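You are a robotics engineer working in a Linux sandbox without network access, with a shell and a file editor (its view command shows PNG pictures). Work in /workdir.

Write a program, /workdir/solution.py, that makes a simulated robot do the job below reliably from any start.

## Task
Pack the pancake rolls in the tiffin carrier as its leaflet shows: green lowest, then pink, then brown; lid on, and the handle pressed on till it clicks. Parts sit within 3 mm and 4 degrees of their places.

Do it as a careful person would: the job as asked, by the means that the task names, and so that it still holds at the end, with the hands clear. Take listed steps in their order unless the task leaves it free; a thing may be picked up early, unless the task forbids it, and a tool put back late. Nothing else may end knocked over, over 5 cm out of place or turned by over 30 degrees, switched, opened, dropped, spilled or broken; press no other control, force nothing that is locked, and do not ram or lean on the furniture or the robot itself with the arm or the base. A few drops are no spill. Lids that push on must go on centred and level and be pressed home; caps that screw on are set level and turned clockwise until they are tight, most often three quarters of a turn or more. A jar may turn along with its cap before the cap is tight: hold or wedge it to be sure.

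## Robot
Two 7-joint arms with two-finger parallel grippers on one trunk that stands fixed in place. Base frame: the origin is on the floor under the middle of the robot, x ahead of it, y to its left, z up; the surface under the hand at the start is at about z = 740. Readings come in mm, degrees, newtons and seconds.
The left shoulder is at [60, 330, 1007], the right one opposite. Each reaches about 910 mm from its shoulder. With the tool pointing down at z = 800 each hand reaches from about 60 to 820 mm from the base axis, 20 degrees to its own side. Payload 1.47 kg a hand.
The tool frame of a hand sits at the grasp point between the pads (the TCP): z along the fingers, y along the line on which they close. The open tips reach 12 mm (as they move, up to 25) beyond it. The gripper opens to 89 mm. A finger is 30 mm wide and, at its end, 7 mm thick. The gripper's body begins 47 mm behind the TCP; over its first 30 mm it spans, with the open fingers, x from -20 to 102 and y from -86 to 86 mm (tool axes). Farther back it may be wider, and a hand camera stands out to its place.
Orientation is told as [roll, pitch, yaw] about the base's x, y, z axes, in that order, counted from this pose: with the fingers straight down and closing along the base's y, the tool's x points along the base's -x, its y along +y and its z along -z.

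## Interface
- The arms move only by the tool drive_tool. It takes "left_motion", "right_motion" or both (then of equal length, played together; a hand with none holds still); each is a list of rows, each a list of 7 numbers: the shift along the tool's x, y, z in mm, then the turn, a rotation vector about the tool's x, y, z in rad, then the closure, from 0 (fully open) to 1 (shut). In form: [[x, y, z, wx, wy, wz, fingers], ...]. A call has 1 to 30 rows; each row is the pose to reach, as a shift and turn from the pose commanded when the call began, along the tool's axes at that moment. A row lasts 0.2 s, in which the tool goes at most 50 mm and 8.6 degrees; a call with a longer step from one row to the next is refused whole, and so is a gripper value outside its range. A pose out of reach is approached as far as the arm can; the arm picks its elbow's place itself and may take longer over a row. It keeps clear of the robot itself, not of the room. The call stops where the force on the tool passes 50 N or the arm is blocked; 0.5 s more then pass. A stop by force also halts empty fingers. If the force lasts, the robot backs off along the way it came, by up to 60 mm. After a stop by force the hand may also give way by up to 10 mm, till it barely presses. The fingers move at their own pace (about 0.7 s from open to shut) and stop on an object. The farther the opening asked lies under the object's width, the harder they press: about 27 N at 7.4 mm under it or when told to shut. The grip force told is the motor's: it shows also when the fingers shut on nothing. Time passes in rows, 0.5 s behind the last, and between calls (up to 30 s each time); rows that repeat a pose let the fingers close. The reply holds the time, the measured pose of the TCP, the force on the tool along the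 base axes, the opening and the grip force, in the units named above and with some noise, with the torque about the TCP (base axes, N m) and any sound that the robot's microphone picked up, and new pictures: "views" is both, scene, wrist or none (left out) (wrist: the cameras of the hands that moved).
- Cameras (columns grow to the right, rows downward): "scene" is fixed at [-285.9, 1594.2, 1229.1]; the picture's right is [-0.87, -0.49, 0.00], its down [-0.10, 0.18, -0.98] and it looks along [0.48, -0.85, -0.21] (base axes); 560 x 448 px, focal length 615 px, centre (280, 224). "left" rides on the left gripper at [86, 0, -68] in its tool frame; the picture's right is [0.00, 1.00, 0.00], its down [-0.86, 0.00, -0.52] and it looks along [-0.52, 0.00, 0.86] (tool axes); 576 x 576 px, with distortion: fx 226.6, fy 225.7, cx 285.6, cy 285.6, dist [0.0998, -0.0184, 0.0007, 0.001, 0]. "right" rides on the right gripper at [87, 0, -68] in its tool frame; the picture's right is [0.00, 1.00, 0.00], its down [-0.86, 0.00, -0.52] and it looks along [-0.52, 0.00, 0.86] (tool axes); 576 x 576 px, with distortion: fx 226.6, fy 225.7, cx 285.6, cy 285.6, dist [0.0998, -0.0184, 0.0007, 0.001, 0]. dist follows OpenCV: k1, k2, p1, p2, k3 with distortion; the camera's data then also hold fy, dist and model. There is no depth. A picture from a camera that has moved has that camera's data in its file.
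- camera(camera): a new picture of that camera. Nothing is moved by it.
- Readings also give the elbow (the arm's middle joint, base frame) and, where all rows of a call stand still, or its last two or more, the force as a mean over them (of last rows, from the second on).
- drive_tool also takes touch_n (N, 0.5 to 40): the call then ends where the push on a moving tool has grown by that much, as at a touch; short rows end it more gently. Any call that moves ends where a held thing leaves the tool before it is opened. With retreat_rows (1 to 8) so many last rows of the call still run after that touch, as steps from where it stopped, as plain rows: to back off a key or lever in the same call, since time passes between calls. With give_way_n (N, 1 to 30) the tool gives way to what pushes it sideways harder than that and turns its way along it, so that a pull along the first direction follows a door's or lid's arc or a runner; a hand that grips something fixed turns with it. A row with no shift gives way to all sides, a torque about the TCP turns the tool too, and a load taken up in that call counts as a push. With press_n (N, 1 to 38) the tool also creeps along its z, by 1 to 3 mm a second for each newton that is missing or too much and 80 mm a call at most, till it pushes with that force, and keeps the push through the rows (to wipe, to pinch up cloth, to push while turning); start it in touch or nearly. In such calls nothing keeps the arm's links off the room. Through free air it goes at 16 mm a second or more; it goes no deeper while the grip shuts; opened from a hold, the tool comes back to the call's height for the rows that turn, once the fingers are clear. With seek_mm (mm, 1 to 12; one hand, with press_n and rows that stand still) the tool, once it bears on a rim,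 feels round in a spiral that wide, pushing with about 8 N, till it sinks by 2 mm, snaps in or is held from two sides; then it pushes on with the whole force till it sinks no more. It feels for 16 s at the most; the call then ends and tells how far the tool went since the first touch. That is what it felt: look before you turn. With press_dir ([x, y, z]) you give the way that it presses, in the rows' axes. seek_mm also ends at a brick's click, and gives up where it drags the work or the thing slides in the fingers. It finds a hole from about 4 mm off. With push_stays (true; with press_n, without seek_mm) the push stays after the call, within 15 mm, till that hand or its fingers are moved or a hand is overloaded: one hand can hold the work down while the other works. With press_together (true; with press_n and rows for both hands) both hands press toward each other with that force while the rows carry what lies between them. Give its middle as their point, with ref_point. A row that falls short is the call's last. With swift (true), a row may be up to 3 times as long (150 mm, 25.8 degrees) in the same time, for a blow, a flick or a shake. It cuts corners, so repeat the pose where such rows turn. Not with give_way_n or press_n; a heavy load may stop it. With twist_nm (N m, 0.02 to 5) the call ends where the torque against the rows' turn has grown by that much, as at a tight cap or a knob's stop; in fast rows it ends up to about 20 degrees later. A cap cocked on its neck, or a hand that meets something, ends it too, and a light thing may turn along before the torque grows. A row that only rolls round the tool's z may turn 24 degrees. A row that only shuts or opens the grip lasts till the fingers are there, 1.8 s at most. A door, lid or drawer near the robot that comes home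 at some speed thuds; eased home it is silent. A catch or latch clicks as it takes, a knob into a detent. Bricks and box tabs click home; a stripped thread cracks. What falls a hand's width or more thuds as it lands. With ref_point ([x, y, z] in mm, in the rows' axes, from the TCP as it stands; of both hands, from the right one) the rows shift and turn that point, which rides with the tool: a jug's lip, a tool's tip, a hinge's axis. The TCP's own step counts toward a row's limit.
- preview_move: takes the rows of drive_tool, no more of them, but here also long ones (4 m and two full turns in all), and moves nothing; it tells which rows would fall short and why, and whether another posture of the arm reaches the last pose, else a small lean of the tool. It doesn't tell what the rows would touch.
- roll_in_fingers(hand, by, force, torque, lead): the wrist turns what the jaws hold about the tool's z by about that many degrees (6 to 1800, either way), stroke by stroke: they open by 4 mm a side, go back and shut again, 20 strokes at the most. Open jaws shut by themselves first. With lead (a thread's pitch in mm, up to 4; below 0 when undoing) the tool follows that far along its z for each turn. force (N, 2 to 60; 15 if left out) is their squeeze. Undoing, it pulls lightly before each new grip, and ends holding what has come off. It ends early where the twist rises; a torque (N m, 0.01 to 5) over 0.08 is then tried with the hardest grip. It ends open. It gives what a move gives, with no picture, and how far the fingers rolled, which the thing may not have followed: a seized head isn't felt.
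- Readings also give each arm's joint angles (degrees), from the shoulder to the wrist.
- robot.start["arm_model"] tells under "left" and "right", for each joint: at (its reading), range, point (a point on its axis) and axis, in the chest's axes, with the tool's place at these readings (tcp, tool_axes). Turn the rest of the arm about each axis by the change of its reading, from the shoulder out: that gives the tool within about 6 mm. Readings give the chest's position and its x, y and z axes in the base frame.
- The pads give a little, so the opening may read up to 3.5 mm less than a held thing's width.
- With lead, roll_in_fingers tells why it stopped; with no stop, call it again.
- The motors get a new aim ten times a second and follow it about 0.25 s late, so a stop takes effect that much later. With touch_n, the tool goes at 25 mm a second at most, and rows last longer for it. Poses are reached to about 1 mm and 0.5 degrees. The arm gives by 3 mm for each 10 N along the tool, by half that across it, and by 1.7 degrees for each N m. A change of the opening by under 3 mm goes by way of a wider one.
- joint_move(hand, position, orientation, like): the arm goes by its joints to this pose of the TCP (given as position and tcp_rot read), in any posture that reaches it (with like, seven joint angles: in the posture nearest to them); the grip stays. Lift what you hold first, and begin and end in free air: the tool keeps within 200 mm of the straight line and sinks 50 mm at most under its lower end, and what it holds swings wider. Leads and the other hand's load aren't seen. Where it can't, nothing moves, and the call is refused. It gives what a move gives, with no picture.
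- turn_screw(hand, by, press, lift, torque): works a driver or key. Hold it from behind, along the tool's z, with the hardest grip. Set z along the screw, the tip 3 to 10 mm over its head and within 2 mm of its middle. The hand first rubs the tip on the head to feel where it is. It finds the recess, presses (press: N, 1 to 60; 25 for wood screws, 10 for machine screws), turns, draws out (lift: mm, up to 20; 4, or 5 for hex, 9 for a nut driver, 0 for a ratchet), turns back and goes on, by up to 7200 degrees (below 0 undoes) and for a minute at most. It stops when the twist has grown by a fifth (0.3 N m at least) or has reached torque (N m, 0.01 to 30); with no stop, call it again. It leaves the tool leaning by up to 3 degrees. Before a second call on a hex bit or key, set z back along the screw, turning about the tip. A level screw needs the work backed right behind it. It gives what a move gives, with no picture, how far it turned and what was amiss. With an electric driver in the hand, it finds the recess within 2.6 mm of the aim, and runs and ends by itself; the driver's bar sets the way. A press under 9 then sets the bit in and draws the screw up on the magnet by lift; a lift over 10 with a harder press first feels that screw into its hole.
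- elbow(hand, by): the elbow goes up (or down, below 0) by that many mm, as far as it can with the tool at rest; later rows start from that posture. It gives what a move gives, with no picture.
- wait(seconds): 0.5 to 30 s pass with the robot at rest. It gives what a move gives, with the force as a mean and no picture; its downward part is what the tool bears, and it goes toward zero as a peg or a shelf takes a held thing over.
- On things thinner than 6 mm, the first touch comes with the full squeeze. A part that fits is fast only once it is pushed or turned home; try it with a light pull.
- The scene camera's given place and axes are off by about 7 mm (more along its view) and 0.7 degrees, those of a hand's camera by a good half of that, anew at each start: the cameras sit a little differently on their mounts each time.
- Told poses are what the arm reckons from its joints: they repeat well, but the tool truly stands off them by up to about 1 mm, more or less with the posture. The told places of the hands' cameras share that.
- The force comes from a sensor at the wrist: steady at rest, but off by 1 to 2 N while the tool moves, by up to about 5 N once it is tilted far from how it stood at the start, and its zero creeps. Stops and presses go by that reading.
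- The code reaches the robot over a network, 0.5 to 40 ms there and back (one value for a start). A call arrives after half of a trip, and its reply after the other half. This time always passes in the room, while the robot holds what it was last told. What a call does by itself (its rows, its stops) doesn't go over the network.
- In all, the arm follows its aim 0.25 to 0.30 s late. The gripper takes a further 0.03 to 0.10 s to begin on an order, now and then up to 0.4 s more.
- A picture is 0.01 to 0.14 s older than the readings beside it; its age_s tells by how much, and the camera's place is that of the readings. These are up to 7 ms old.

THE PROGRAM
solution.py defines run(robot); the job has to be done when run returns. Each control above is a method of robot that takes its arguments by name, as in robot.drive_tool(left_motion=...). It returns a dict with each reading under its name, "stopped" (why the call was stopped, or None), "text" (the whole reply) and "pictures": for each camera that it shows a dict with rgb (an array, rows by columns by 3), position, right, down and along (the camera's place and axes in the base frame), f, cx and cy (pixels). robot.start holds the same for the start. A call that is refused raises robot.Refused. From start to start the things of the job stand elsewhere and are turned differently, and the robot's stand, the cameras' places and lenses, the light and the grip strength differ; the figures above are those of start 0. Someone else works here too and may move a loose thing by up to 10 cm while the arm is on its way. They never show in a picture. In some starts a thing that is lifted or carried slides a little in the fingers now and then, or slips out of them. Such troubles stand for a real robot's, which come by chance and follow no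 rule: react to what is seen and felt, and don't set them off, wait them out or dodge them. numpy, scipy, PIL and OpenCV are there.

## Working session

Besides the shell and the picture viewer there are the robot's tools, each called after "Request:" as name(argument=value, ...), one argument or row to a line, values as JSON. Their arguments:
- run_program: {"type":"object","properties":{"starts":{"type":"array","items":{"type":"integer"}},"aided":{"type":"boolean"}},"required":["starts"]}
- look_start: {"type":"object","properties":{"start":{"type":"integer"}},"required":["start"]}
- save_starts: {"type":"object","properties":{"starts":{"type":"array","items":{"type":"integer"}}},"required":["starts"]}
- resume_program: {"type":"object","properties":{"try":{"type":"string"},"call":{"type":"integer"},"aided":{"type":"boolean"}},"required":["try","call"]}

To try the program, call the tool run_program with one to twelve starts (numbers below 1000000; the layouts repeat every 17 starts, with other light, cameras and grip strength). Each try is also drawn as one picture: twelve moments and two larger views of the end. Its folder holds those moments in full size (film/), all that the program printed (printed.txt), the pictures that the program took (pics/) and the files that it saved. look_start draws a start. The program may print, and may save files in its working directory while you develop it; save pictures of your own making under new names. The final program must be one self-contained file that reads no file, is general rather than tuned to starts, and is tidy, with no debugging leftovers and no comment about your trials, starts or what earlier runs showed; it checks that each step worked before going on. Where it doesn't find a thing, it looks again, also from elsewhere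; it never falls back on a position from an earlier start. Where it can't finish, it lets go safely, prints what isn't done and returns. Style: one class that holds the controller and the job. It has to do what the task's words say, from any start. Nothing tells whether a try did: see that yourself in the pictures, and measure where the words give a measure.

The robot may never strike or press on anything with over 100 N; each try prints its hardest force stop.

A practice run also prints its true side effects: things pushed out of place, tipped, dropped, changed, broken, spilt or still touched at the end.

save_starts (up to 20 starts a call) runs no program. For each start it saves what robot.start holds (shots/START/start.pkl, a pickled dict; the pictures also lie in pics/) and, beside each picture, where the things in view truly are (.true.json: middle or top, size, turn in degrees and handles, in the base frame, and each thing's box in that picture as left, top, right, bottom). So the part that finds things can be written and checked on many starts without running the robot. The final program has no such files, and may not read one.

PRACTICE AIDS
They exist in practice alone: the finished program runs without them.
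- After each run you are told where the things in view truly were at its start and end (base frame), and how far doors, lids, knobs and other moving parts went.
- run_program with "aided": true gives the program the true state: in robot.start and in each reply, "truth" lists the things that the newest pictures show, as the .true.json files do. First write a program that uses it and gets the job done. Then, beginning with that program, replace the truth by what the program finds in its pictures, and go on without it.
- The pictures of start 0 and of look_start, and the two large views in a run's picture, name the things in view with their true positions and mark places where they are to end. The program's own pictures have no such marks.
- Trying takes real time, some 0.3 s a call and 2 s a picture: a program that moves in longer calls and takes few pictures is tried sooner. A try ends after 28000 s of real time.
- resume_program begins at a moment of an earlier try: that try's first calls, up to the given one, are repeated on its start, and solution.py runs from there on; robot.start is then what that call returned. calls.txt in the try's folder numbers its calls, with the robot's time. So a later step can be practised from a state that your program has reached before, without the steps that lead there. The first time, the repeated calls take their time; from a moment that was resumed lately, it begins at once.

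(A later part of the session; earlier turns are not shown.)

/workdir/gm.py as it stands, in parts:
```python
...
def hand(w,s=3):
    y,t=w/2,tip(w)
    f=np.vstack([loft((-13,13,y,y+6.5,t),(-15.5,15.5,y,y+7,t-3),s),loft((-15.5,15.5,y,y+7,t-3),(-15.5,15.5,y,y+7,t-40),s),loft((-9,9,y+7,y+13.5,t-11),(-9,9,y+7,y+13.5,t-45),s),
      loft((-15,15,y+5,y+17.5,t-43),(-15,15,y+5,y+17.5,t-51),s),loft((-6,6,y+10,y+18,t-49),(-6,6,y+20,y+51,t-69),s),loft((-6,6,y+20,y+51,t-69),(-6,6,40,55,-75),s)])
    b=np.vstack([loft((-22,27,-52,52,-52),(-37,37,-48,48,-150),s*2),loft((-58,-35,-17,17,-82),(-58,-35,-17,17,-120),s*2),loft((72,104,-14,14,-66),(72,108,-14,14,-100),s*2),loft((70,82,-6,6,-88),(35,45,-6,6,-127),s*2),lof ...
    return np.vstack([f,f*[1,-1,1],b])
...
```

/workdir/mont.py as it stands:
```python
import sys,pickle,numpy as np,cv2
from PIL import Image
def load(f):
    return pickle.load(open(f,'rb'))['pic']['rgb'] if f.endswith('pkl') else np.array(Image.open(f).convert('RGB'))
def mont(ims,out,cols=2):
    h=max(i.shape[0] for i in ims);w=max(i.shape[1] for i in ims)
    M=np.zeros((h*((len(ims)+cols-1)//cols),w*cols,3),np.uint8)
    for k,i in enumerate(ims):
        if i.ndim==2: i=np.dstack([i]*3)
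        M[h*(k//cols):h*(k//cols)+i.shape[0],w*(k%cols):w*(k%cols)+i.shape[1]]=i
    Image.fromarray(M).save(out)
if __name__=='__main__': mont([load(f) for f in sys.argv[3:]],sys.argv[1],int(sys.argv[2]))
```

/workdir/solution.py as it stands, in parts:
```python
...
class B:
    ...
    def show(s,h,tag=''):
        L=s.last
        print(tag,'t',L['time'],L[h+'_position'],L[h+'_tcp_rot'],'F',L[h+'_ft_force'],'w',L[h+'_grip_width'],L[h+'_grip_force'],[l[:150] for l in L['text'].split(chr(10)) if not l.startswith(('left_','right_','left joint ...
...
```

View /workdir/pics/a.png

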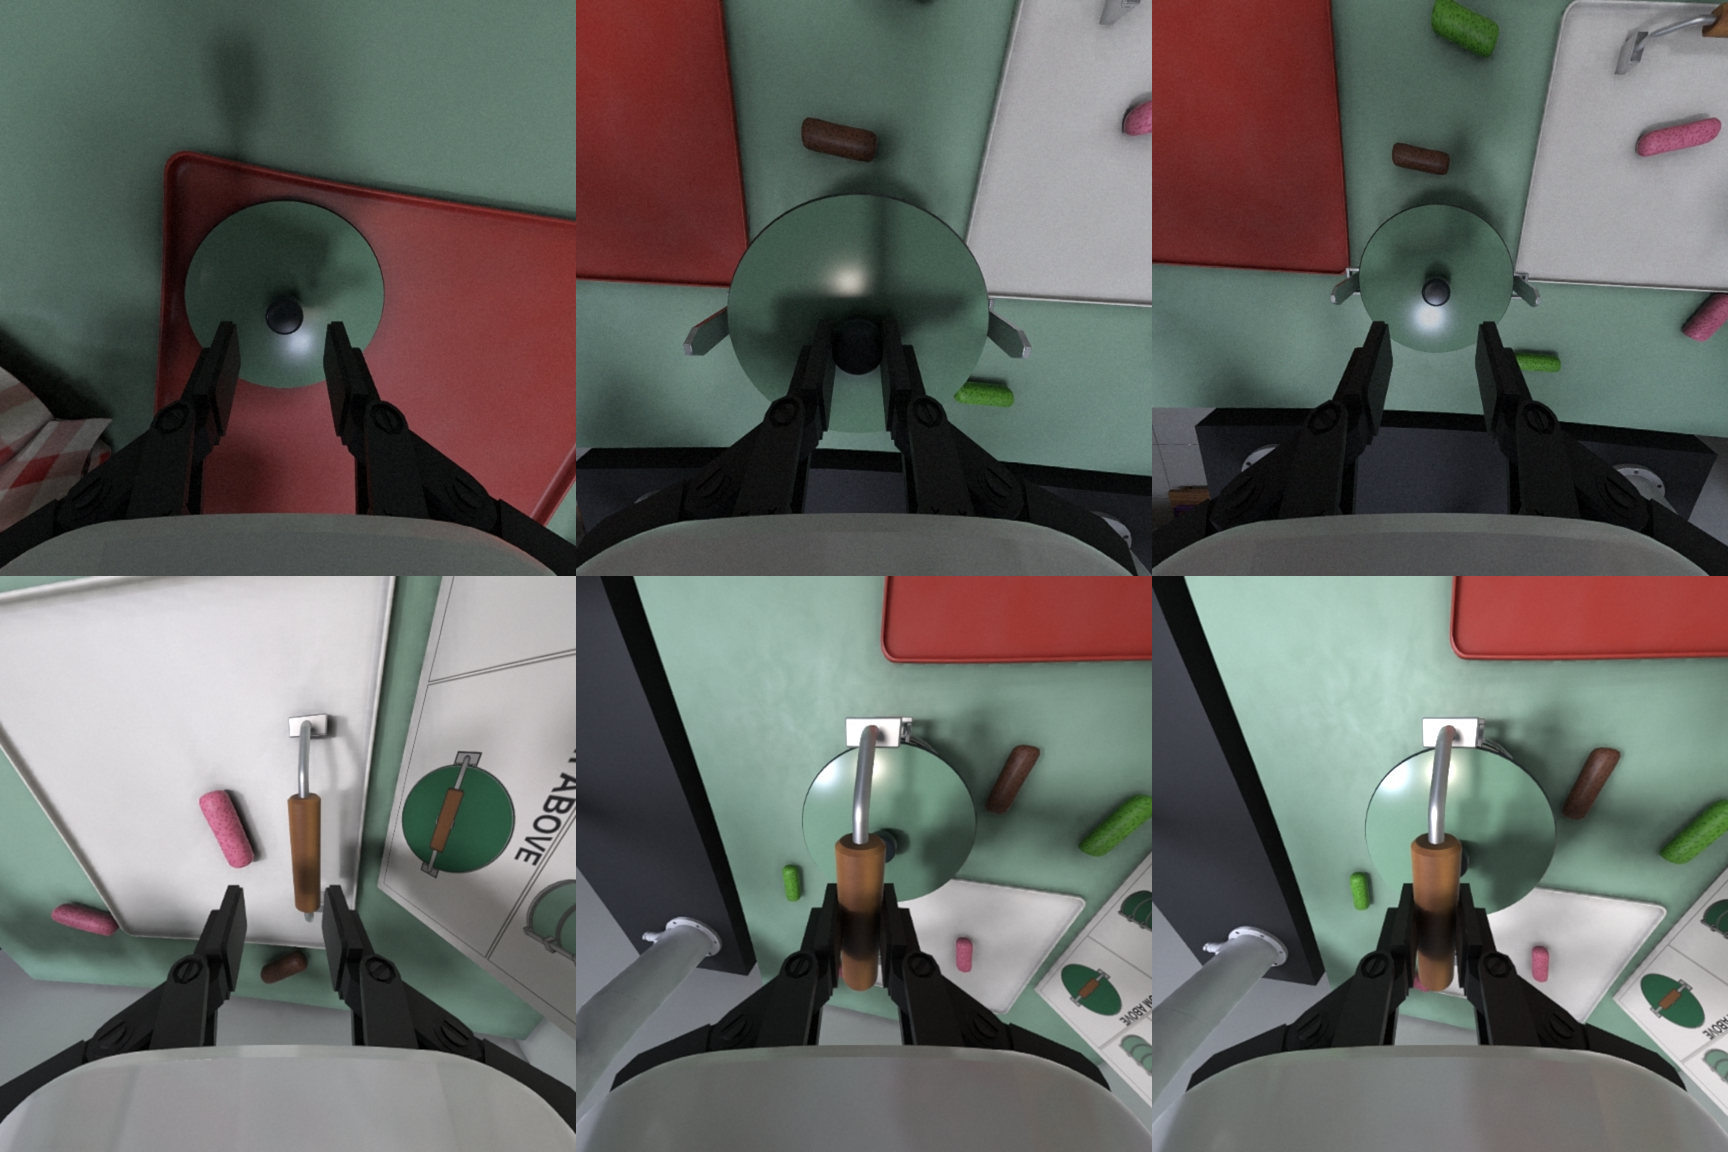

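```bash
mkdir -p /workdir/src; cd /workdir/src; cat > 10_head.py <<'E'
"""Packs pancake rolls into a tiffin carrier with two arms and their hand cameras.

The leaflet's order is kept: tin, three green rolls, tin, three pink, tin, three brown, lid, handle.
Lengths are in mm, angles in degrees, and poses are 4 x 4 matrices in the base frame.
"""
import itertools
from functools import lru_cache
from types import SimpleNamespace

import cv2
import numpy as np
from numpy.linalg import inv, norm
from scipy.optimize import least_squares
from scipy.spatial.transform import Rotation

# The robot.
SIDE = {"left": 1, "right": -1}
SHOULDER = {hand: np.array([60.0, 330.0 * side, 1007.0]) for hand, side in SIDE.items()}
FINGERS_DOWN = np.diag([-1.0, 1.0, -1.0])
FULL_OPENING = 89.0
CAMERA_IN_TOOL = np.array([86.0, 0.0, -68.0])
UP = np.array([0.0, 0.0, 1.0])

# The parts. A part's x axis is its long one. Its origin is under its middle, but a roll's is in its middle.
TABLE_Z = 740.0
TRAY_FLOOR = 4.0
BASE_HEIGHT = 5.0
POST_RADIUS = 80.8
POST_HEIGHT = 180.0
TIN_HEIGHT = 45.0
TIN_FLOOR = 4.0
RIM_RADIUS = 70.2
RIM_HEIGHT = 43.7
BED_PITCH = 42.0
ROLL_SIZE = np.array([75.0, 27.0, 24.0])
LID_RADIUS = 73.5
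LID_PLUG = 7.0
GRIP_HEIGHT = 58.5
SOCKET_DEPTH = 18.0
LEAFLET_LEAN = 24.0
TRAY_SIZE = {"white tray": (310.0, 320.0), "red tray": (350.0, 360.0)}
LAYERS = ("green", "pink", "brown")


def pose_of(position=(0, 0, 0), rotation=None, yaw=0.0):
    pose = np.eye(4)
    pose[:3, :3] = Rotation.from_euler("z", yaw, degrees=True).as_matrix() if rotation is None else rotation
    pose[:3, 3] = position
    return pose


def nudge(vector):
    """The pose made of a shift and a rotation vector."""
    return pose_of(vector[:3], Rotation.from_rotvec(vector[3:], degrees=True).as_matrix())


def shifted(pose, offset):
    return pose_of(pose[:3, 3] + offset, pose[:3, :3])


def apply(pose, points):
    return np.asarray(points, float) @ pose[:3, :3].T + pose[:3, 3]


def unit(vectors):
    return vectors / np.maximum(norm(vectors, axis=-1, keepdims=True), 1e-9)


def wrap(angle, period=360.0):
    return (angle + period / 2) % period - period / 2


def bearing(vector):
    return np.degrees(np.arctan2(vector[1], vector[0]))


def yaw_of(pose):
    return bearing(pose[:, 0])


def tilt_of(pose):
    return np.degrees(np.arccos(np.clip(pose[2, 2], -1, 1)))


def gap(first, second):
    """Distance and angle between two poses."""
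    turn = Rotation.from_matrix(first[:3, :3].T @ second[:3, :3])
    return norm(first[:3, 3] - second[:3, 3]), np.degrees(turn.magnitude())


def attitude(azimuth, lean=0.0, tilt=0.0):
    """Tool axes with the camera toward the azimuth, the hand leant to the left of it and tilted away from it."""
    return Rotation.from_euler("ZXY", [azimuth + 180, lean, tilt], degrees=True).as_matrix() @ FINGERS_DOWN


def ring(radius, z, count=72):
    angles = np.linspace(0, 2 * np.pi, count, endpoint=False)
    return np.c_[radius * np.cos(angles), radius * np.sin(angles), np.full(count, z)]


def block(xs, ys, zs):
    return np.array(list(itertools.product(xs, ys, zs)), float)


def fingertip(opening):
    """How far the fingertips reach beyond the TCP."""
    return np.sqrt(55.0 ** 2 - (opening / 2 - 9) ** 2) - 29.8


@lru_cache(maxsize=None)
def hand_shape(opening):
    """Points on each convex piece of a hand, in the tool frame. A piece joins two sections (x, x, y, y, z)."""
    y, tip = opening / 2, fingertip(opening)
    finger = [((-13, 13, y, y + 6.5, tip), (-15.5, 15.5, y, y + 7, tip - 3), 5),
              ((-15.5, 15.5, y, y + 7, tip - 3), (-15.5, 15.5, y, y + 7, tip - 40), 7),
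              ((-9, 9, y + 7, y + 13.5, tip - 11), (-9, 9, y + 7, y + 13.5, tip - 45), 7),
              ((-15, 15, y + 3, y + 17.5, tip - 42), (-15, 15, 13, 28, -70), 9),
              ((-6, 6, y + 10, y + 18, tip - 49), (-6, 6, y + 20, y + 51, tip - 69), 9),
              ((-6, 6, y + 20, y + 51, tip - 69), (-6, 6, 40, 55, -80), 13)]
    body = [((-24, 28, -52, 52, -52), (-37, 37, -48, 48, -150), 14),
            ((-58, -35, -17, 17, -82), (-58, -35, -17, 17, -120), 14),
            ((72, 104, -14, 14, -66), (72, 108, -14, 14, -100), 14),
            ((70, 82, -6, 6, -88), (35, 45, -6, 6, -127), 14),
            ((-40, 40, -50, 50, -150), (-48, 48, -48, 48, -295), 18)]

    def surface(first, last, step):
        first, last = np.array(first, float), np.array(last, float)
        extent = np.maximum(first[[1, 3]] - first[[0, 2]], last[[1, 3]] - last[[0, 2]])
        grid = block(*(np.linspace(0, 1, int(size / step) + 2) for size in (*extent, abs(last - first).max())))
        u, v, w = grid[((grid == 0) | (grid == 1)).any(axis=1)].T
        x0, x1, y0, y1, z = (first + np.outer(w, last - first)).T
        return np.c_[x0 + u * (x1 - x0), y0 + v * (y1 - y0), z]

    fingers = [surface(*piece) * [1, side, 1] for piece in finger for side in (1, -1)]
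    return SimpleNamespace(fingers=fingers, points=np.vstack(fingers + [surface(*piece) for piece in body]))


def project(view, points):
    """Pixels of base-frame points. Those outside the lens's field land off the picture."""
    local = (np.asarray(points, float) - view.camera[:3, 3]) @ view.camera[:3, :3]
    flat = local[..., :2] / np.maximum(local[..., 2:], 1e-6)
    flat = flat / np.maximum(norm(flat, axis=-1, keepdims=True) / 2.0, 1.0)
    x, y = flat[..., 0], flat[..., 1]
    k1, k2, p1, p2, k3 = view.distortion
    r2 = x * x + y * y
    radial = 1 + r2 * (k1 + r2 * (k2 + r2 * k3))
    bent = np.stack([x * radial + 2 * p1 * x * y + p2 * (r2 + 2 * x * x),
                     y * radial + 2 * p2 * x * y + p1 * (r2 + 2 * y * y)], axis=-1)
    return bent * view.lens[[0, 1], [0, 1]] + view.lens[:2, 2]


def sight_lines(view, pixels):
    """Directions of pixels in the camera's own axes."""
    pixels = np.asarray(pixels, float).reshape(-1, 1, 2)
    flat = cv2.undistortPointsIter(pixels, view.lens, view.distortion, None, None, (3, 30, 1e-4)).reshape(-1, 2)
    return unit(np.c_[flat, np.ones(len(flat))])


def on_level(view, pixels, z):
    """The points at height z that the pixels show."""
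    lines, eye = sight_lines(view, pixels) @ view.camera[:3, :3].T, view.camera[:3, 3]
    return eye + lines * (z - eye[2]) / np.minimum(lines[:, 2:], -0.02)


def sample(image, pixels):
    """Image values at pixels, and zero outside of it."""
    grid = np.asarray(pixels, np.float32).reshape(len(pixels), -1, 2)
    return cv2.remap(image, grid, None, cv2.INTER_LINEAR).reshape(pixels.shape[:-1] + image.shape[2:])


def blur(image, sigma):
    return cv2.GaussianBlur(image, (0, 0), sigma)


E
cat > 30_core.py <<'E'
class TiffinPacker:
    """The controller of both arms and the packing job. A step that cannot be done raises RuntimeError."""

    def __init__(self, robot):
        self.robot = robot
        self.state = robot.start
        self.opening = {hand: FULL_OPENING for hand in SIDE}
        self.mount = {hand: np.eye(4) for hand in SIDE}
        self.table_colour = {}
        self.things = []
        self.hand = "left"
        self.load = None
        self.in_hand = np.eye(4)
        self.sounds = []

    # ---------------------------------------------------------------- moving

    @property
    def tool(self):
        """The measured pose of the working hand."""
        turn = Rotation.from_euler("xyz", self.state[f"{self.hand}_tcp_rot"], degrees=True)
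        return pose_of(self.state[f"{self.hand}_position"], turn.as_matrix() @ FINGERS_DOWN)

    def drive(self, poses, **options):
        """Plays one row for each pose, and tells why the call stopped, if it did."""
        back, closure = inv(self.tool), 1 - self.opening[self.hand] / FULL_OPENING
        steps = [back @ pose for pose in poses]
        rows = [np.r_[step[:3, 3], Rotation.from_matrix(step[:3, :3]).as_rotvec(), closure].tolist() for step in steps]
        self.state = self.robot.drive_tool(**{f"{self.hand}_motion": rows}, **options)
        self.sounds += [line for line in self.state["text"].splitlines() if line.startswith("heard")]
        if self.load:
            self.load.pose = self.tool @ self.in_hand
        return self.state["stopped"]

    def coordinates(self, pose):
        """Position and attitude angles, with the azimuth counted so that the wrist never crosses its end stop."""
        azimuth, lean, tilt = Rotation.from_matrix(pose[:3, :3] @ FINGERS_DOWN).as_euler("ZXY", degrees=True)
        ahead = bearing(pose[:3, 3] - SHOULDER[self.hand])
        return np.r_[pose[:3, 3], ahead + wrap(azimuth - 180 - ahead), lean, tilt]

    def between(self, waypoints, step):
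        """Poses along straight legs, a row apart."""
        poses = []
        for start, end in zip(waypoints, waypoints[1:]):
            start, end = self.coordinates(start), self.coordinates(end)
            change = abs(end - start)
            count = int(max(norm(change[:3]) / step, (change[3] + norm(change[4:])) / 7.5)) + 1
            poses += [pose_of(at[:3], attitude(*at[3:])) for at in np.linspace(start, end, count + 1)[1:]]
        return poses

    def move(self, *waypoints, step=35.0, **options):
        """Goes straight through the waypoints, and tells why it stopped short, if it did."""
        poses = self.between([self.tool, *waypoints], step) + [waypoints[-1]]
        for first in range(0, len(poses), 30):
            stopped = self.drive(poses[first:first + 30], **options)
            if stopped:
                return stopped
        return None

    def set_opening(self, opening):
        """Moves the fingers alone, and gives the opening that they reach."""
        self.opening[self.hand] = opening
        self.drive([self.tool] * 2)
        return self.state[f"{self.hand}_grip_width"]

E
cat > 40_look.py <<'E'
    # ---------------------------------------------------------------- looking

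    def look(self):
        """A picture from the working hand, with a mask of the pixels that the hand leaves free."""
        picture = self.robot.camera(camera=self.hand)["pictures"][self.hand]
        axes = np.array([picture["right"], picture["down"], picture["along"]], float).T
        told = pose_of(picture["position"], Rotation.from_matrix(axes).as_matrix())
        lens = np.array([[picture["f"], 0, picture["cx"]], [0, picture.get("fy", picture["f"]), picture["cy"]],
                         [0, 0, 1]])
        view = SimpleNamespace(hand=self.hand, rgb=np.asarray(picture["rgb"], np.float32), told=told, lens=lens,
                               distortion=np.array(picture.get("dist", np.zeros(5)), float), tool=self.tool,
                               opening=round(self.state[f"{self.hand}_grip_width"]))
        self.place_camera(view)
        return view

    def place_camera(self, view):
        view.camera = view.told @ self.mount[view.hand]
        hidden = np.zeros(view.rgb.shape[:2], np.uint8)
        for piece in hand_shape(view.opening).fingers:
            cv2.fillConvexPoly(hidden, cv2.convexHull(project(view, apply(view.tool, piece)).astype(np.int32)), 1)
        hidden[int(project(view, apply(view.tool, [28, 0, -48]))[1]):] = 1
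        view.free = 1 - cv2.dilate(hidden, np.ones((9, 9), np.uint8)).astype(np.float32)

    def calibrate(self):
        """Turns the hand about its camera to learn how that sits on its mount. Gives the pictures taken."""
        side, views = SIDE[self.hand], []
        for x, y, azimuth, lean, tilt in ((540, 220, -100, 0, 22), (580, 220, -30, 0, 3), (560, 200, 0, 0, 28),
                                          (585, 180, 0, 22, 22), (535, 180, 80, 0, 25), (530, 215, 10, -20, 20)):
            axes = attitude(azimuth * side, lean * side, tilt)
            self.move(pose_of([x, y * side, TABLE_Z + 345] - axes @ CAMERA_IN_TOOL, axes))
            views.append(self.look())
        lines, seen = self.track_corners(views[2], views)

        def misses(mount):
            cameras = np.array([view.told @ nudge(mount) for view in views])
            eyes, along = cameras[:, :3, 3], np.einsum("vij,vpj->vpi", cameras[:, :3, :3], lines)
            across = (np.eye(3) - along[..., None] * along[..., None, :]) * seen[..., None, None]
            points = np.linalg.solve(across.sum(0), np.einsum("vpij,vj->pi", across, eyes)[..., None])[..., 0]
            errors = (unit(points - eyes[:, None]) - along)[seen] * views[0].lens[0, 0]
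            return np.r_[errors.ravel(), mount / [40, 40, 40, 4, 4, 4]]

        mount = np.zeros(6)
        for scale in (1.0, 0.2):
            mount = least_squares(misses, mount, loss="cauchy", f_scale=scale).x
        self.mount[self.hand] = nudge(mount)
        for view in views:
            self.place_camera(view)
        return views

    @staticmethod
    def track_corners(first, views):
        """Sight lines of the first view's corners in all views, and where they were really found."""
        def texture(rgb):
            grey = np.log(blur(rgb.mean(axis=2), 0.8) + 15)
            return np.clip(128 + 220 * (grey - blur(grey, 5)), 0, 255).astype(np.uint8)

        def inner(free):
            return cv2.erode((free > 0.99).astype(np.uint8), np.ones((31, 31), np.uint8), borderValue=0)

        level, shape, template = TABLE_Z + 20, first.free.shape, texture(first.rgb)
        corners = cv2.goodFeaturesToTrack(template, 250, 0.02, 8, mask=inner(first.free), blockSize=7)
        if corners is None:
            raise RuntimeError("a hand camera shows nothing")
        ground = on_level(first, np.indices(shape)[::-1].transpose(1, 2, 0), level).reshape(*shape, 3)
        lines, seen = [], []
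        for view in views:
            pixels = project(view, ground)
            warped = texture(sample(view.rgb, pixels))
            there, found, _ = cv2.calcOpticalFlowPyrLK(template, warped, corners, None, winSize=(15, 15), maxLevel=2)
            back, _, _ = cv2.calcOpticalFlowPyrLK(warped, template, there, None, winSize=(15, 15), maxLevel=2)
            seen.append((found[:, 0] > 0) & (norm(back - corners, axis=2)[:, 0] < 0.3)
                        & (sample(inner(sample(view.free, pixels)), there[:, 0]) > 0))
            lines.append(sight_lines(view, project(view, on_level(first, there, level))))
        keep = np.sum(seen, axis=0) >= 4
        return np.array(lines)[:, keep], np.array(seen)[:, keep]

E
cat > ../collect.py <<'E'
import pickle
def run(robot):
    s=TiffinPacker(robot); V=[]
    for s.hand in ('right','left'):
        s.move(pose_of([400,260*SIDE[s.hand],1040],attitude(-90*SIDE[s.hand])),pose_of([340,330*SIDE[s.hand],1030],attitude(0)))
    for s.hand in ('left','right'):
        V+=s.calibrate(); m=s.mount[s.hand]
        print(s.hand,m[:3,3].round(2),Rotation.from_matrix(m[:3,:3]).as_rotvec(degrees=True).round(2),s.state[s.hand+'_joint angles'])
        s.move(pose_of([340,330*SIDE[s.hand],1030],attitude(0)))
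    for v in V: v.rgb=v.rgb.astype(np.uint8); v.free=v.free.astype(np.uint8)
    pickle.dump(V,open('survey.pkl','wb'))
E
cd ..; cat src/10_head.py src/30_core.py src/40_look.py collect.py > solution.py
```

```text
(no output)
```

Request:
run_program(
  starts=[0],
  aided=true,
)

```text
start 0: the program ran to its end; ended at 54 s after 28 calls; force stops 0; side effects: none; picture: runs/008_start0/film.png
truly, at the start (base frame, mm): carrier frame middle [485.0, 60.0, 830.0], turned -86.0 degrees; enamel tin middle [543.0, 280.0, 766.0], turned -135.0 degrees; green pancake roll middle [745.0, 44.0, 752.0], turned 74.0 degrees; green pancake roll middle [579.0, -120.0, 756.0], turned 148.0 degrees; green pancake roll middle [325.0, -117.0, 752.0], turned 90.0 degrees; enamel tin middle [543.0, 460.0, 766.0], turned -135.0 degrees; pink pancake roll middle [518.0, -206.0, 756.0], turned -161.0 degrees; pink pancake roll middle [424.0, -350.0, 752.0], turned -21.0 degrees; pink pancake roll middle [651.0, -218.0, 756.0], turned -77.0 degrees; enamel tin middle [717.0, 280.0, 766.0], turned -135.0 degrees; brown pancake roll middle [687.0, -423.0, 752.0], turned 39.0 degrees; brown pancake roll middle [619.0, 88.0, 752.0], turned -96.0 degrees; brown pancake roll middle [587.0, -305.0, 756.0], turned -20.0 degrees; enamel lid middle [717.0, 460.0, 762.0], turned -90.0 degrees; carrier handle middle [728.0, -220.0, 778.0], turned -90.0 degrees; white parts tray middle [618.0, -220.0, 746.0], turned -90.0 degrees
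truly, at the end (base frame, mm): carrier frame middle [485.0, 60.0, 830.0], turned -86.0 degrees; enamel tin middle [543.0, 280.0, 766.0], turned -135.0 degrees; green pancake roll middle [745.0, 44.0, 752.0], turned 74.0 degrees; green pancake roll middle [579.0, -120.0, 756.0], turned 148.0 degrees; green pancake roll middle [325.0, -117.0, 752.0], turned 90.0 degrees; enamel tin middle [543.0, 460.0, 766.0], turned -135.0 degrees; pink pancake roll middle [518.0, -206.0, 756.0], turned -161.0 degrees; pink pancake roll middle [424.0, -350.0, 752.0], turned -21.0 degrees; pink pancake roll middle [651.0, -218.0, 756.0], turned -77.0 degrees; enamel tin middle [717.0, 280.0, 766.0], turned -135.0 degrees; brown pancake roll middle [687.0, -423.0, 752.0], turned 39.0 degrees; brown pancake roll middle [619.0, 88.0, 752.0], turned -96.0 degrees; brown pancake roll middle [587.0, -305.0, 756.0], turned -20.0 degrees; enamel lid middle [717.0, 460.0, 762.0], turned -90.0 degrees; carrier handle middle [728.0, -220.0, 778.0], turned -90.0 degrees; white parts tray middle [618.0, -220.0, 746.0], turned -90.0 degrees
left [ 2.02 -2.01  1.8 ] [ 0.1   0.25 -0.31] [11.6, -15.9, 13.3, 132.6, -27.8, 59.9, 44.6]
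right [ 0.9   3.02 -1.45] [-0.14  0.2   0.02] [31.2, -15.7, -4.8, 132.4, -33.0, 62.1, 48.8]
```

Request:
run_program(
  starts=[1,7,10,11,13,16],
  aided=true,
)

```text
start 1: the program ran to its end; ended at 49 s after 28 calls; force stops 0; side effects: none; picture: runs/009_start1/film.png
truly, at the start (base frame, mm): carrier frame middle [652.0, 112.0, 830.0], turned -96.0 degrees; enamel tin middle [593.0, 330.0, 766.0], turned -135.0 degrees; green pancake roll middle [494.0, 121.0, 752.0], turned -23.0 degrees; green pancake roll middle [559.0, -262.0, 756.0], turned -27.0 degrees; green pancake roll middle [776.0, 116.0, 752.0], turned 63.0 degrees; enamel tin middle [593.0, 510.0, 766.0], turned -135.0 degrees; pink pancake roll middle [628.0, -51.0, 756.0], turned 68.0 degrees; pink pancake roll middle [648.0, -153.0, 756.0], turned -108.0 degrees; pink pancake roll middle [765.0, -297.0, 756.0], turned 9.0 degrees; enamel tin middle [767.0, 330.0, 766.0], turned -135.0 degrees; brown pancake roll middle [411.0, -93.0, 752.0], turned 49.0 degrees; brown pancake roll middle [476.0, 35.0, 752.0], turned 137.0 degrees; brown pancake roll middle [404.0, -312.0, 752.0], turned 0.0 degrees; enamel lid middle [767.0, 510.0, 762.0], turned -90.0 degrees; carrier handle middle [719.0, -108.0, 778.0], turned -79.0 degrees; white parts tray middle [668.0, -170.0, 746.0], turned -90.0 degrees
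truly, at the end (base frame, mm): carrier frame middle [652.0, 112.0, 830.0], turned -96.0 degrees; enamel tin middle [593.0, 330.0, 766.0], turned -135.0 degrees; green pancake roll middle [494.0, 121.0, 752.0], turned -23.0 degrees; green pancake roll middle [559.0, -262.0, 756.0], turned -27.0 degrees; green pancake roll middle [776.0, 116.0, 752.0], turned 63.0 degrees; enamel tin middle [593.0, 510.0, 766.0], turned -135.0 degrees; pink pancake roll middle [628.0, -51.0, 756.0], turned 68.0 degrees; pink pancake roll middle [648.0, -153.0, 756.0], turned -108.0 degrees; pink pancake roll middle [765.0, -297.0, 756.0], turned 9.0 degrees; enamel tin middle [767.0, 330.0, 766.0], turned -135.0 degrees; brown pancake roll middle [411.0, -93.0, 752.0], turned 49.0 degrees; brown pancake roll middle [476.0, 35.0, 752.0], turned 137.0 degrees; brown pancake roll middle [404.0, -312.0, 752.0], turned 0.0 degrees; enamel lid middle [767.0, 510.0, 762.0], turned -90.0 degrees; carrier handle middle [719.0, -108.0, 778.0], turned -79.0 degrees; white parts tray middle [668.0, -170.0, 746.0], turned -90.0 degrees
left [ 4.83  1.55 -2.9 ] [-0.03  0.38  0.24] [36.4, -16.0, -9.5, 132.6, -34.5, 62.6, 49.9]
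right [-1.31  3.67 -1.39] [ 0.1  -0.41 -0.26] [9.1, -16.5, 15.5, 133.1, -27.4, 59.1, 44.1]

start 7: the program ran to its end; ended at 54 s after 28 calls; force stops 0; side effects: none; picture: runs/009_start7/film.png
truly, at the start (base frame, mm): carrier frame middle [657.0, 108.0, 830.0], turned -89.0 degrees; enamel tin middle [593.0, 330.0, 766.0], turned -135.0 degrees; green pancake roll middle [509.0, 108.0, 752.0], turned -101.0 degrees; green pancake roll middle [578.0, -394.0, 752.0], turned -95.0 degrees; green pancake roll middle [624.0, -128.0, 756.0], turned -122.0 degrees; enamel tin middle [593.0, 510.0, 766.0], turned -135.0 degrees; pink pancake roll middle [801.0, -226.0, 756.0], turned 96.0 degrees; pink pancake roll middle [365.0, -110.0, 752.0], turned 125.0 degrees; pink pancake roll middle [675.0, -198.0, 756.0], turned 2.0 degrees; enamel tin middle [767.0, 330.0, 766.0], turned -135.0 degrees; brown pancake roll middle [421.0, -8.0, 752.0], turned -70.0 degrees; brown pancake roll middle [607.0, -35.0, 756.0], turned -12.0 degrees; brown pancake roll middle [728.0, -288.0, 756.0], turned 152.0 degrees; enamel lid middle [767.0, 510.0, 762.0], turned -90.0 degrees; carrier handle middle [785.0, -77.0, 776.0], turned -76.0 degrees; white parts tray middle [668.0, -170.0, 746.0], turned -90.0 degrees
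truly, at the end (base frame, mm): carrier frame middle [657.0, 108.0, 830.0], turned -89.0 degrees; enamel tin middle [593.0, 330.0, 766.0], turned -135.0 degrees; green pancake roll middle [509.0, 108.0, 752.0], turned -101.0 degrees; green pancake roll middle [578.0, -394.0, 752.0], turned -95.0 degrees; green pancake roll middle [624.0, -128.0, 756.0], turned -122.0 degrees; enamel tin middle [593.0, 510.0, 766.0], turned -135.0 degrees; pink pancake roll middle [801.0, -226.0, 756.0], turned 96.0 degrees; pink pancake roll middle [365.0, -110.0, 752.0], turned 125.0 degrees; pink pancake roll middle [675.0, -198.0, 756.0], turned 2.0 degrees; enamel tin middle [767.0, 330.0, 766.0], turned -135.0 degrees; brown pancake roll middle [421.0, -8.0, 752.0], turned -70.0 degrees; brown pancake roll middle [607.0, -35.0, 756.0], turned -12.0 degrees; brown pancake roll middle [728.0, -288.0, 756.0], turned 152.0 degrees; enamel lid middle [767.0, 510.0, 762.0], turned -90.0 degrees; carrier handle middle [785.0, -77.0, 776.0], turned -76.0 degrees
left [ 2.16 -0.47 -4.11] [ 0.1   0.17 -0.04] [33.5, -15.6, -6.8, 132.1, -33.5, 62.8, 49.2]
right [ 3.47 -1.32  8.95] [ 0.32 -0.11  0.25] [-8.4, -18.8, 31.2, 133.5, -20.7, 56.9, 39.2]

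start 10: the program ran to its end; ended at 53 s after 28 calls; force stops 0; side effects: none; picture: runs/009_start10/film.png
truly, at the start (base frame, mm): carrier frame middle [723.0, 63.0, 830.0], turned 94.0 degrees; enamel tin middle [593.0, 280.0, 766.0], turned -135.0 degrees; green pancake roll middle [568.0, -106.0, 756.0], turned -3.0 degrees; green pancake roll middle [562.0, -292.0, 756.0], turned 132.0 degrees; green pancake roll middle [675.0, -191.0, 756.0], turned 1.0 degrees; enamel tin middle [593.0, 460.0, 766.0], turned -135.0 degrees; pink pancake roll middle [495.0, 68.0, 752.0], turned -85.0 degrees; pink pancake roll middle [457.0, -214.0, 752.0], turned 84.0 degrees; pink pancake roll middle [676.0, -287.0, 756.0], turned -139.0 degrees; enamel tin middle [767.0, 280.0, 766.0], turned -135.0 degrees; brown pancake roll middle [568.0, -220.0, 756.0], turned -1.0 degrees; brown pancake roll middle [765.0, -153.0, 756.0], turned 50.0 degrees; brown pancake roll middle [585.0, -357.0, 756.0], turned 3.0 degrees; enamel lid middle [767.0, 460.0, 762.0], turned -90.0 degrees; carrier handle middle [763.0, -336.0, 776.0], turned -103.0 degrees; white parts tray middle [668.0, -220.0, 746.0], turned -90.0 degrees
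truly, at the end (base frame, mm): carrier frame middle [723.0, 63.0, 830.0], turned 94.0 degrees; enamel tin middle [593.0, 280.0, 766.0], turned -135.0 degrees; green pancake roll middle [568.0, -106.0, 756.0], turned -3.0 degrees; green pancake roll middle [562.0, -292.0, 756.0], turned 132.0 degrees; green pancake roll middle [675.0, -191.0, 756.0], turned 1.0 degrees; enamel tin middle [593.0, 460.0, 766.0], turned -135.0 degrees; pink pancake roll middle [495.0, 68.0, 752.0], turned -85.0 degrees; pink pancake roll middle [457.0, -214.0, 752.0], turned 84.0 degrees; pink pancake roll middle [676.0, -287.0, 756.0], turned -139.0 degrees; enamel tin middle [767.0, 280.0, 766.0], turned -135.0 degrees; brown pancake roll middle [568.0, -220.0, 756.0], turned -1.0 degrees; brown pancake roll middle [765.0, -153.0, 756.0], turned 50.0 degrees; brown pancake roll middle [585.0, -357.0, 756.0], turned 3.0 degrees; enamel lid middle [767.0, 460.0, 762.0], turned -90.0 degrees; carrier handle middle [763.0, -336.0, 776.0], turned -103.0 degrees; red parts tray middle [680.0, 370.0, 746.0], turned -90.0 degrees
left [-0.36  3.17 -1.76] [ 0.07  0.12 -0.26] [15.4, -15.8, 9.8, 132.6, -28.8, 60.4, 45.4]
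right [0.24 0.01 3.3 ] [ 0.1  -0.01 -0.35] [20.1, -15.8, 5.6, 132.7, -30.3, 60.9, 46.6]

start 11: the program ran to its end; ended at 54 s after 28 calls; force stops 0; side effects: none; picture: runs/009_start11/film.png
truly, at the start (base frame, mm): carrier frame middle [608.0, 70.0, 830.0], turned -90.0 degrees; enamel tin middle [543.0, 280.0, 766.0], turned -135.0 degrees; green pancake roll middle [497.0, -138.0, 756.0], turned 51.0 degrees; green pancake roll middle [710.0, -319.0, 756.0], turned -74.0 degrees; green pancake roll middle [641.0, -182.0, 756.0], turned 147.0 degrees; enamel tin middle [543.0, 460.0, 766.0], turned -135.0 degrees; pink pancake roll middle [401.0, 26.0, 752.0], turned -163.0 degrees; pink pancake roll middle [554.0, -312.0, 756.0], turned 35.0 degrees; pink pancake roll middle [625.0, -248.0, 756.0], turned 2.0 degrees; enamel tin middle [717.0, 280.0, 766.0], turned -135.0 degrees; brown pancake roll middle [385.0, -231.0, 752.0], turned 116.0 degrees; brown pancake roll middle [739.0, 119.0, 752.0], turned -22.0 degrees; brown pancake roll middle [584.0, -45.0, 752.0], turned 0.0 degrees; enamel lid middle [717.0, 460.0, 762.0], turned -90.0 degrees; carrier handle middle [745.0, -62.0, 776.0], turned -107.0 degrees; white parts tray middle [618.0, -220.0, 746.0], turned -90.0 degrees
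truly, at the end (base frame, mm): carrier frame middle [515.0, 94.0, 830.0], turned -95.0 degrees; enamel tin middle [543.0, 280.0, 766.0], turned -135.0 degrees; green pancake roll middle [497.0, -138.0, 756.0], turned 51.0 degrees; green pancake roll middle [710.0, -319.0, 756.0], turned -74.0 degrees; green pancake roll middle [641.0, -182.0, 756.0], turned 147.0 degrees; enamel tin middle [543.0, 460.0, 766.0], turned -135.0 degrees; pink pancake roll middle [401.0, 26.0, 752.0], turned -163.0 degrees; pink pancake roll middle [554.0, -312.0, 756.0], turned 35.0 degrees; pink pancake roll middle [625.0, -248.0, 756.0], turned 2.0 degrees; enamel tin middle [717.0, 280.0, 766.0], turned -135.0 degrees; brown pancake roll middle [385.0, -231.0, 752.0], turned 116.0 degrees; brown pancake roll middle [739.0, 119.0, 752.0], turned -22.0 degrees; brown pancake roll middle [584.0, -45.0, 752.0], turned 0.0 degrees; enamel lid middle [717.0, 460.0, 762.0], turned -90.0 degrees; carrier handle middle [745.0, -62.0, 776.0], turned -107.0 degrees; white parts tray middle [618.0, -220.0, 746.0], turned -90.0 degrees
left [-0.05  4.55  5.94] [-0.12  0.1  -0.14] [10.2, -16.3, 14.2, 133.0, -27.3, 59.3, 43.8]
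right [-3.93  1.62  7.37] [ 0.22 -0.06 -0.25] [39.1, -15.9, -11.9, 132.3, -35.2, 63.0, 49.9]

start 13: the program ran to its end; ended at 54 s after 28 calls; force stops 0; side effects: none; picture: runs/009_start13/film.png
truly, at the start (base frame, mm): carrier frame middle [416.0, -36.0, 830.0], turned -95.0 degrees; enamel tin middle [543.0, 180.0, 766.0], turned -135.0 degrees; green pancake roll middle [721.0, -380.0, 756.0], turned 82.0 degrees; green pancake roll middle [516.0, -342.0, 756.0], turned 86.0 degrees; green pancake roll middle [521.0, -251.0, 756.0], turned -73.0 degrees; enamel tin middle [543.0, 360.0, 766.0], turned -135.0 degrees; pink pancake roll middle [535.0, -168.0, 756.0], turned -180.0 degrees; pink pancake roll middle [518.0, -425.0, 756.0], turned -1.0 degrees; pink pancake roll middle [651.0, -195.0, 756.0], turned -108.0 degrees; enamel tin middle [717.0, 180.0, 766.0], turned -135.0 degrees; brown pancake roll middle [475.0, -503.0, 752.0], turned -177.0 degrees; brown pancake roll middle [715.0, -281.0, 756.0], turned 88.0 degrees; brown pancake roll middle [626.0, -363.0, 756.0], turned 65.0 degrees; enamel lid middle [717.0, 360.0, 762.0], turned -90.0 degrees; carrier handle middle [659.0, -75.0, 774.0], turned 16.0 degrees; white parts tray middle [619.0, -312.0, 746.0], turned -91.0 degrees
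truly, at the end (base frame, mm): carrier frame middle [416.0, -36.0, 830.0], turned -95.0 degrees; enamel tin middle [543.0, 180.0, 766.0], turned -135.0 degrees; green pancake roll middle [721.0, -380.0, 756.0], turned 82.0 degrees; green pancake roll middle [516.0, -342.0, 756.0], turned 86.0 degrees; green pancake roll middle [521.0, -251.0, 756.0], turned -73.0 degrees; enamel tin middle [543.0, 360.0, 766.0], turned -135.0 degrees; pink pancake roll middle [535.0, -168.0, 756.0], turned -180.0 degrees; pink pancake roll middle [518.0, -425.0, 756.0], turned -1.0 degrees; pink pancake roll middle [651.0, -195.0, 756.0], turned -108.0 degrees; enamel tin middle [717.0, 180.0, 766.0], turned -135.0 degrees; brown pancake roll middle [475.0, -503.0, 752.0], turned -177.0 degrees; brown pancake roll middle [715.0, -281.0, 756.0], turned 88.0 degrees; brown pancake roll middle [626.0, -363.0, 756.0], turned 65.0 degrees; enamel lid middle [717.0, 360.0, 762.0], turned -90.0 degrees; carrier handle middle [659.0, -75.0, 774.0], turned 16.0 degrees; red checked napkin middle [555.0, 536.0, 763.0], its own corners [[554.0, 631.0, 741.0], [655.0, 573.0, 741.0], [584.0, 486.0, 744.0], [464.0, 552.0, 741.0]], 19% lying open
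left [0.57 3.9  0.74] [-0.5   0.36 -0.01] [7.5, -16.3, 17.0, 132.5, -26.4, 59.9, 43.6]
right [ 0.94 -1.22 -0.25] [0.12 0.19 0.22] [119.1, 61.3, -112.8, 131.7, 36.3, 64.4, -6.2]

start 16: the program ran to its end; ended at 54 s after 28 calls; force stops 0; side effects: none; picture: runs/009_start16/film.png
truly, at the start (base frame, mm): carrier frame middle [744.0, 51.0, 830.0], turned 178.0 degrees; enamel tin middle [582.0, 270.0, 766.0], turned -129.0 degrees; green pancake roll middle [504.0, 90.0, 752.0], turned 104.0 degrees; green pancake roll middle [563.0, 5.0, 752.0], turned -23.0 degrees; green pancake roll middle [671.0, -155.0, 756.0], turned -174.0 degrees; enamel tin middle [564.0, 449.0, 766.0], turned -129.0 degrees; pink pancake roll middle [568.0, -163.0, 756.0], turned -2.0 degrees; pink pancake roll middle [570.0, -291.0, 756.0], turned 91.0 degrees; pink pancake roll middle [700.0, -244.0, 756.0], turned -159.0 degrees; enamel tin middle [755.0, 287.0, 766.0], turned -129.0 degrees; brown pancake roll middle [710.0, -321.0, 756.0], turned -59.0 degrees; brown pancake roll middle [467.0, -161.0, 752.0], turned 102.0 degrees; brown pancake roll middle [585.0, -441.0, 752.0], turned -148.0 degrees; enamel lid middle [737.0, 466.0, 762.0], turned -84.0 degrees; carrier handle middle [778.0, -220.0, 778.0], turned -90.0 degrees; white parts tray middle [668.0, -220.0, 746.0], turned -90.0 degrees
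truly, at the end (base frame, mm): carrier frame middle [744.0, 51.0, 830.0], turned 178.0 degrees; enamel tin middle [582.0, 270.0, 766.0], turned -129.0 degrees; green pancake roll middle [504.0, 90.0, 752.0], turned 104.0 degrees; green pancake roll middle [563.0, 5.0, 752.0], turned -23.0 degrees; green pancake roll middle [671.0, -155.0, 756.0], turned -174.0 degrees; enamel tin middle [564.0, 449.0, 766.0], turned -129.0 degrees; pink pancake roll middle [568.0, -163.0, 756.0], turned -2.0 degrees; pink pancake roll middle [570.0, -291.0, 756.0], turned 91.0 degrees; pink pancake roll middle [700.0, -244.0, 756.0], turned -159.0 degrees; enamel tin middle [755.0, 287.0, 766.0], turned -129.0 degrees; brown pancake roll middle [710.0, -321.0, 756.0], turned -59.0 degrees; brown pancake roll middle [467.0, -161.0, 752.0], turned 102.0 degrees; brown pancake roll middle [585.0, -441.0, 752.0], turned -148.0 degrees; enamel lid middle [737.0, 466.0, 762.0], turned -84.0 degrees; carrier handle middle [778.0, -220.0, 778.0], turned -90.0 degrees; white parts tray middle [668.0, -220.0, 746.0], turned -90.0 degrees
left [ 2.05  0.48 -4.85] [-0.18 -0.39  0.25] [28.8, -15.7, -2.5, 132.5, -32.4, 62.0, 48.1]
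right [ 0.86 -1.52 -0.26] [-0.17  0.37 -0.21] [29.6, -15.6, -3.3, 132.4, -32.5, 61.9, 48.2]
```

```bash
cd /workdir; ls runs
```

```text
002_start1
003_start0
004_start0
005_start0
006_start0
007_start0
008_start0
009_start1
009_start10
009_start11
009_start13
009_start16
009_start7
```

```bash
cd /workdir; cat > lab.py <<'E'
import glob,pickle,json,sys
from mont import mont,load
exec(''.join(open(f).read() for f in sorted(glob.glob('/workdir/src/*.py'))))
np.set_printoptions(precision=2,suppress=True,linewidth=170)
def truth(s):
    T={}
    for c in ['scene','left','right']:
        for t in json.load(open(f'/workdir/shots/{s%17}/pics/000_{c}.true.json'))['things']: T[(t['name'],tuple(t['centre']))]=t
    return list(T.values())
def surveys():
    for f in sorted(glob.glob('/workdir/runs/*/survey.pkl')):
        V=pickle.load(open(f,'rb'))
        for v in V: v.rgb=v.rgb.astype(np.float32); v.free=v.free.astype(np.float32)
        yield int(f.split('start')[1].split('/')[0]),V
def startviews(s):
    d=pickle.load(open(f'/workdir/shots/{s}/start.pkl','rb')); out=[]
    p=TiffinPacker(SimpleNamespace(start=d,camera=lambda camera:d))
    for p.hand in SIDE: out.append(p.look())
    return out
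E
python3 - <<'E'
from lab import *
from collections import defaultdict
S=defaultdict(list)
def lc(rgb):
    l=np.log(blur(rgb,.8)+6); return np.dstack([l[...,0]-l[...,1],l[...,2]-l[...,1],np.log(blur(rgb,.8).mean(2)+6)])
for s,V in list(surveys())+[(s,startviews(s)) for s in range(17)]:
  for v in V:
    c=lc(v.rgb); m=(c[...,0]<-.1)&(c[...,0]>-.45)&(c[...,1]>-.35)&(v.free>0); t=np.median(c[m],0); S['TABLE'].append(t); c=c-t
    for th in truth(s):
      P=pose_of(th['centre'],yaw=th['yaw']); n=th['name']
      X={'carrier frame':ring(45,-85,12),'enamel tin':ring(15,-18,8),'enamel lid':ring(45,-10,8),'carrier handle':block([-30,0,30],[0],[24]),'white parts tray':block([-145,145],[-140,140],[-2])}.get(n,block([-25,-10,10,25],[0],[0]))
      if s==11 and 'frame' in n: continue
      D={n:X}
      if n=='enamel lid': D['knob']=[[0,0,12]]*2; D['red']=block([-75,75],[-70,70],[-18])
      for n,X in D.items():
        uv=project(v,apply(P,X)); ok=sample(v.free,uv)>.99
        if ok.all() and norm(P[:3,3]-v.camera[:3,3])<480: S[n].append(np.median(sample(c,uv),0))
for n,a in sorted(S.items()): print(f'{n:20}',len(a),*np.percentile(a,[0,3,50,97,100],axis=0).T)
ims=[]
for s,V in surveys():
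  X=np.dstack([*np.meshgrid(np.arange(1100,150,-2.5),np.arange(750,-750,-2.5),indexing='ij'),np.full((380,600),744)])
  A=[np.where(sample(v.free,project(v,X))[...,None]>.99,sample(v.rgb,project(v,X)),np.nan) for v in V]
  ims.append(np.nan_to_num(np.nanmedian(A,0)).astype(np.uint8))
mont(ims[1:],'pics/a.png',3)
E
```

```text
TABLE                118 [-0.25 -0.25 -0.2  -0.13 -0.12] [-0.17 -0.16 -0.11 -0.07 -0.01] [4.61 4.65 4.95 5.2  5.25]
brown pancake roll   158 [0.39 0.4  0.49 0.56 0.59] [-0.14 -0.1  -0.03  0.06  0.08] [-1.01 -0.92 -0.59 -0.29 -0.17]
carrier frame        58 [0.17 0.18 0.2  0.21 0.22] [0.08 0.08 0.1  0.14 0.16] [-0.4  -0.31 -0.08  0.39  0.6 ]
carrier handle       35 [0.4  0.41 0.49 0.57 0.57] [-0.27 -0.27 -0.11 -0.02 -0.02] [-0.85 -0.52 -0.31 -0.15 -0.14]
enamel lid           13 [-0.09 -0.09 -0.09 -0.08 -0.08] [-0.08 -0.08 -0.07 -0.06 -0.06] [-0.38 -0.38 -0.15 -0.13 -0.13]
enamel tin           126 [-0.42 -0.4  -0.33 -0.1   0.05] [-0.56 -0.54 -0.44 -0.25 -0.13] [-1.55 -1.26 -0.92 -0.57 -0.12]
green pancake roll   180 [-0.29 -0.28 -0.24 -0.17 -0.14] [-0.86 -0.85 -0.7  -0.51 -0.44] [-0.76 -0.66 -0.25 -0.06  0.03]
knob                 18 [-0.03 -0.03 -0.    0.08  0.09] [0.15 0.15 0.2  0.25 0.25] [-1.78 -1.74 -1.21 -1.15 -1.14]
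pink pancake roll    160 [0.58 0.66 0.73 0.79 0.8 ] [0.27 0.28 0.3  0.33 0.33] [-0.36 -0.27  0.08  0.24  0.31]
red                  7 [1.06 1.06 1.1  1.14 1.15] [0.01 0.01 0.02 0.03 0.03] [-0.53 -0.52 -0.48 -0.47 -0.47]
white parts tray     20 [0.19 0.19 0.2  0.22 0.22] [0.08 0.08 0.09 0.1  0.11] [0.01 0.07 0.27 0.4  0.4 ]<stdin>:23: RuntimeWarning: All-NaN slice encountered
```

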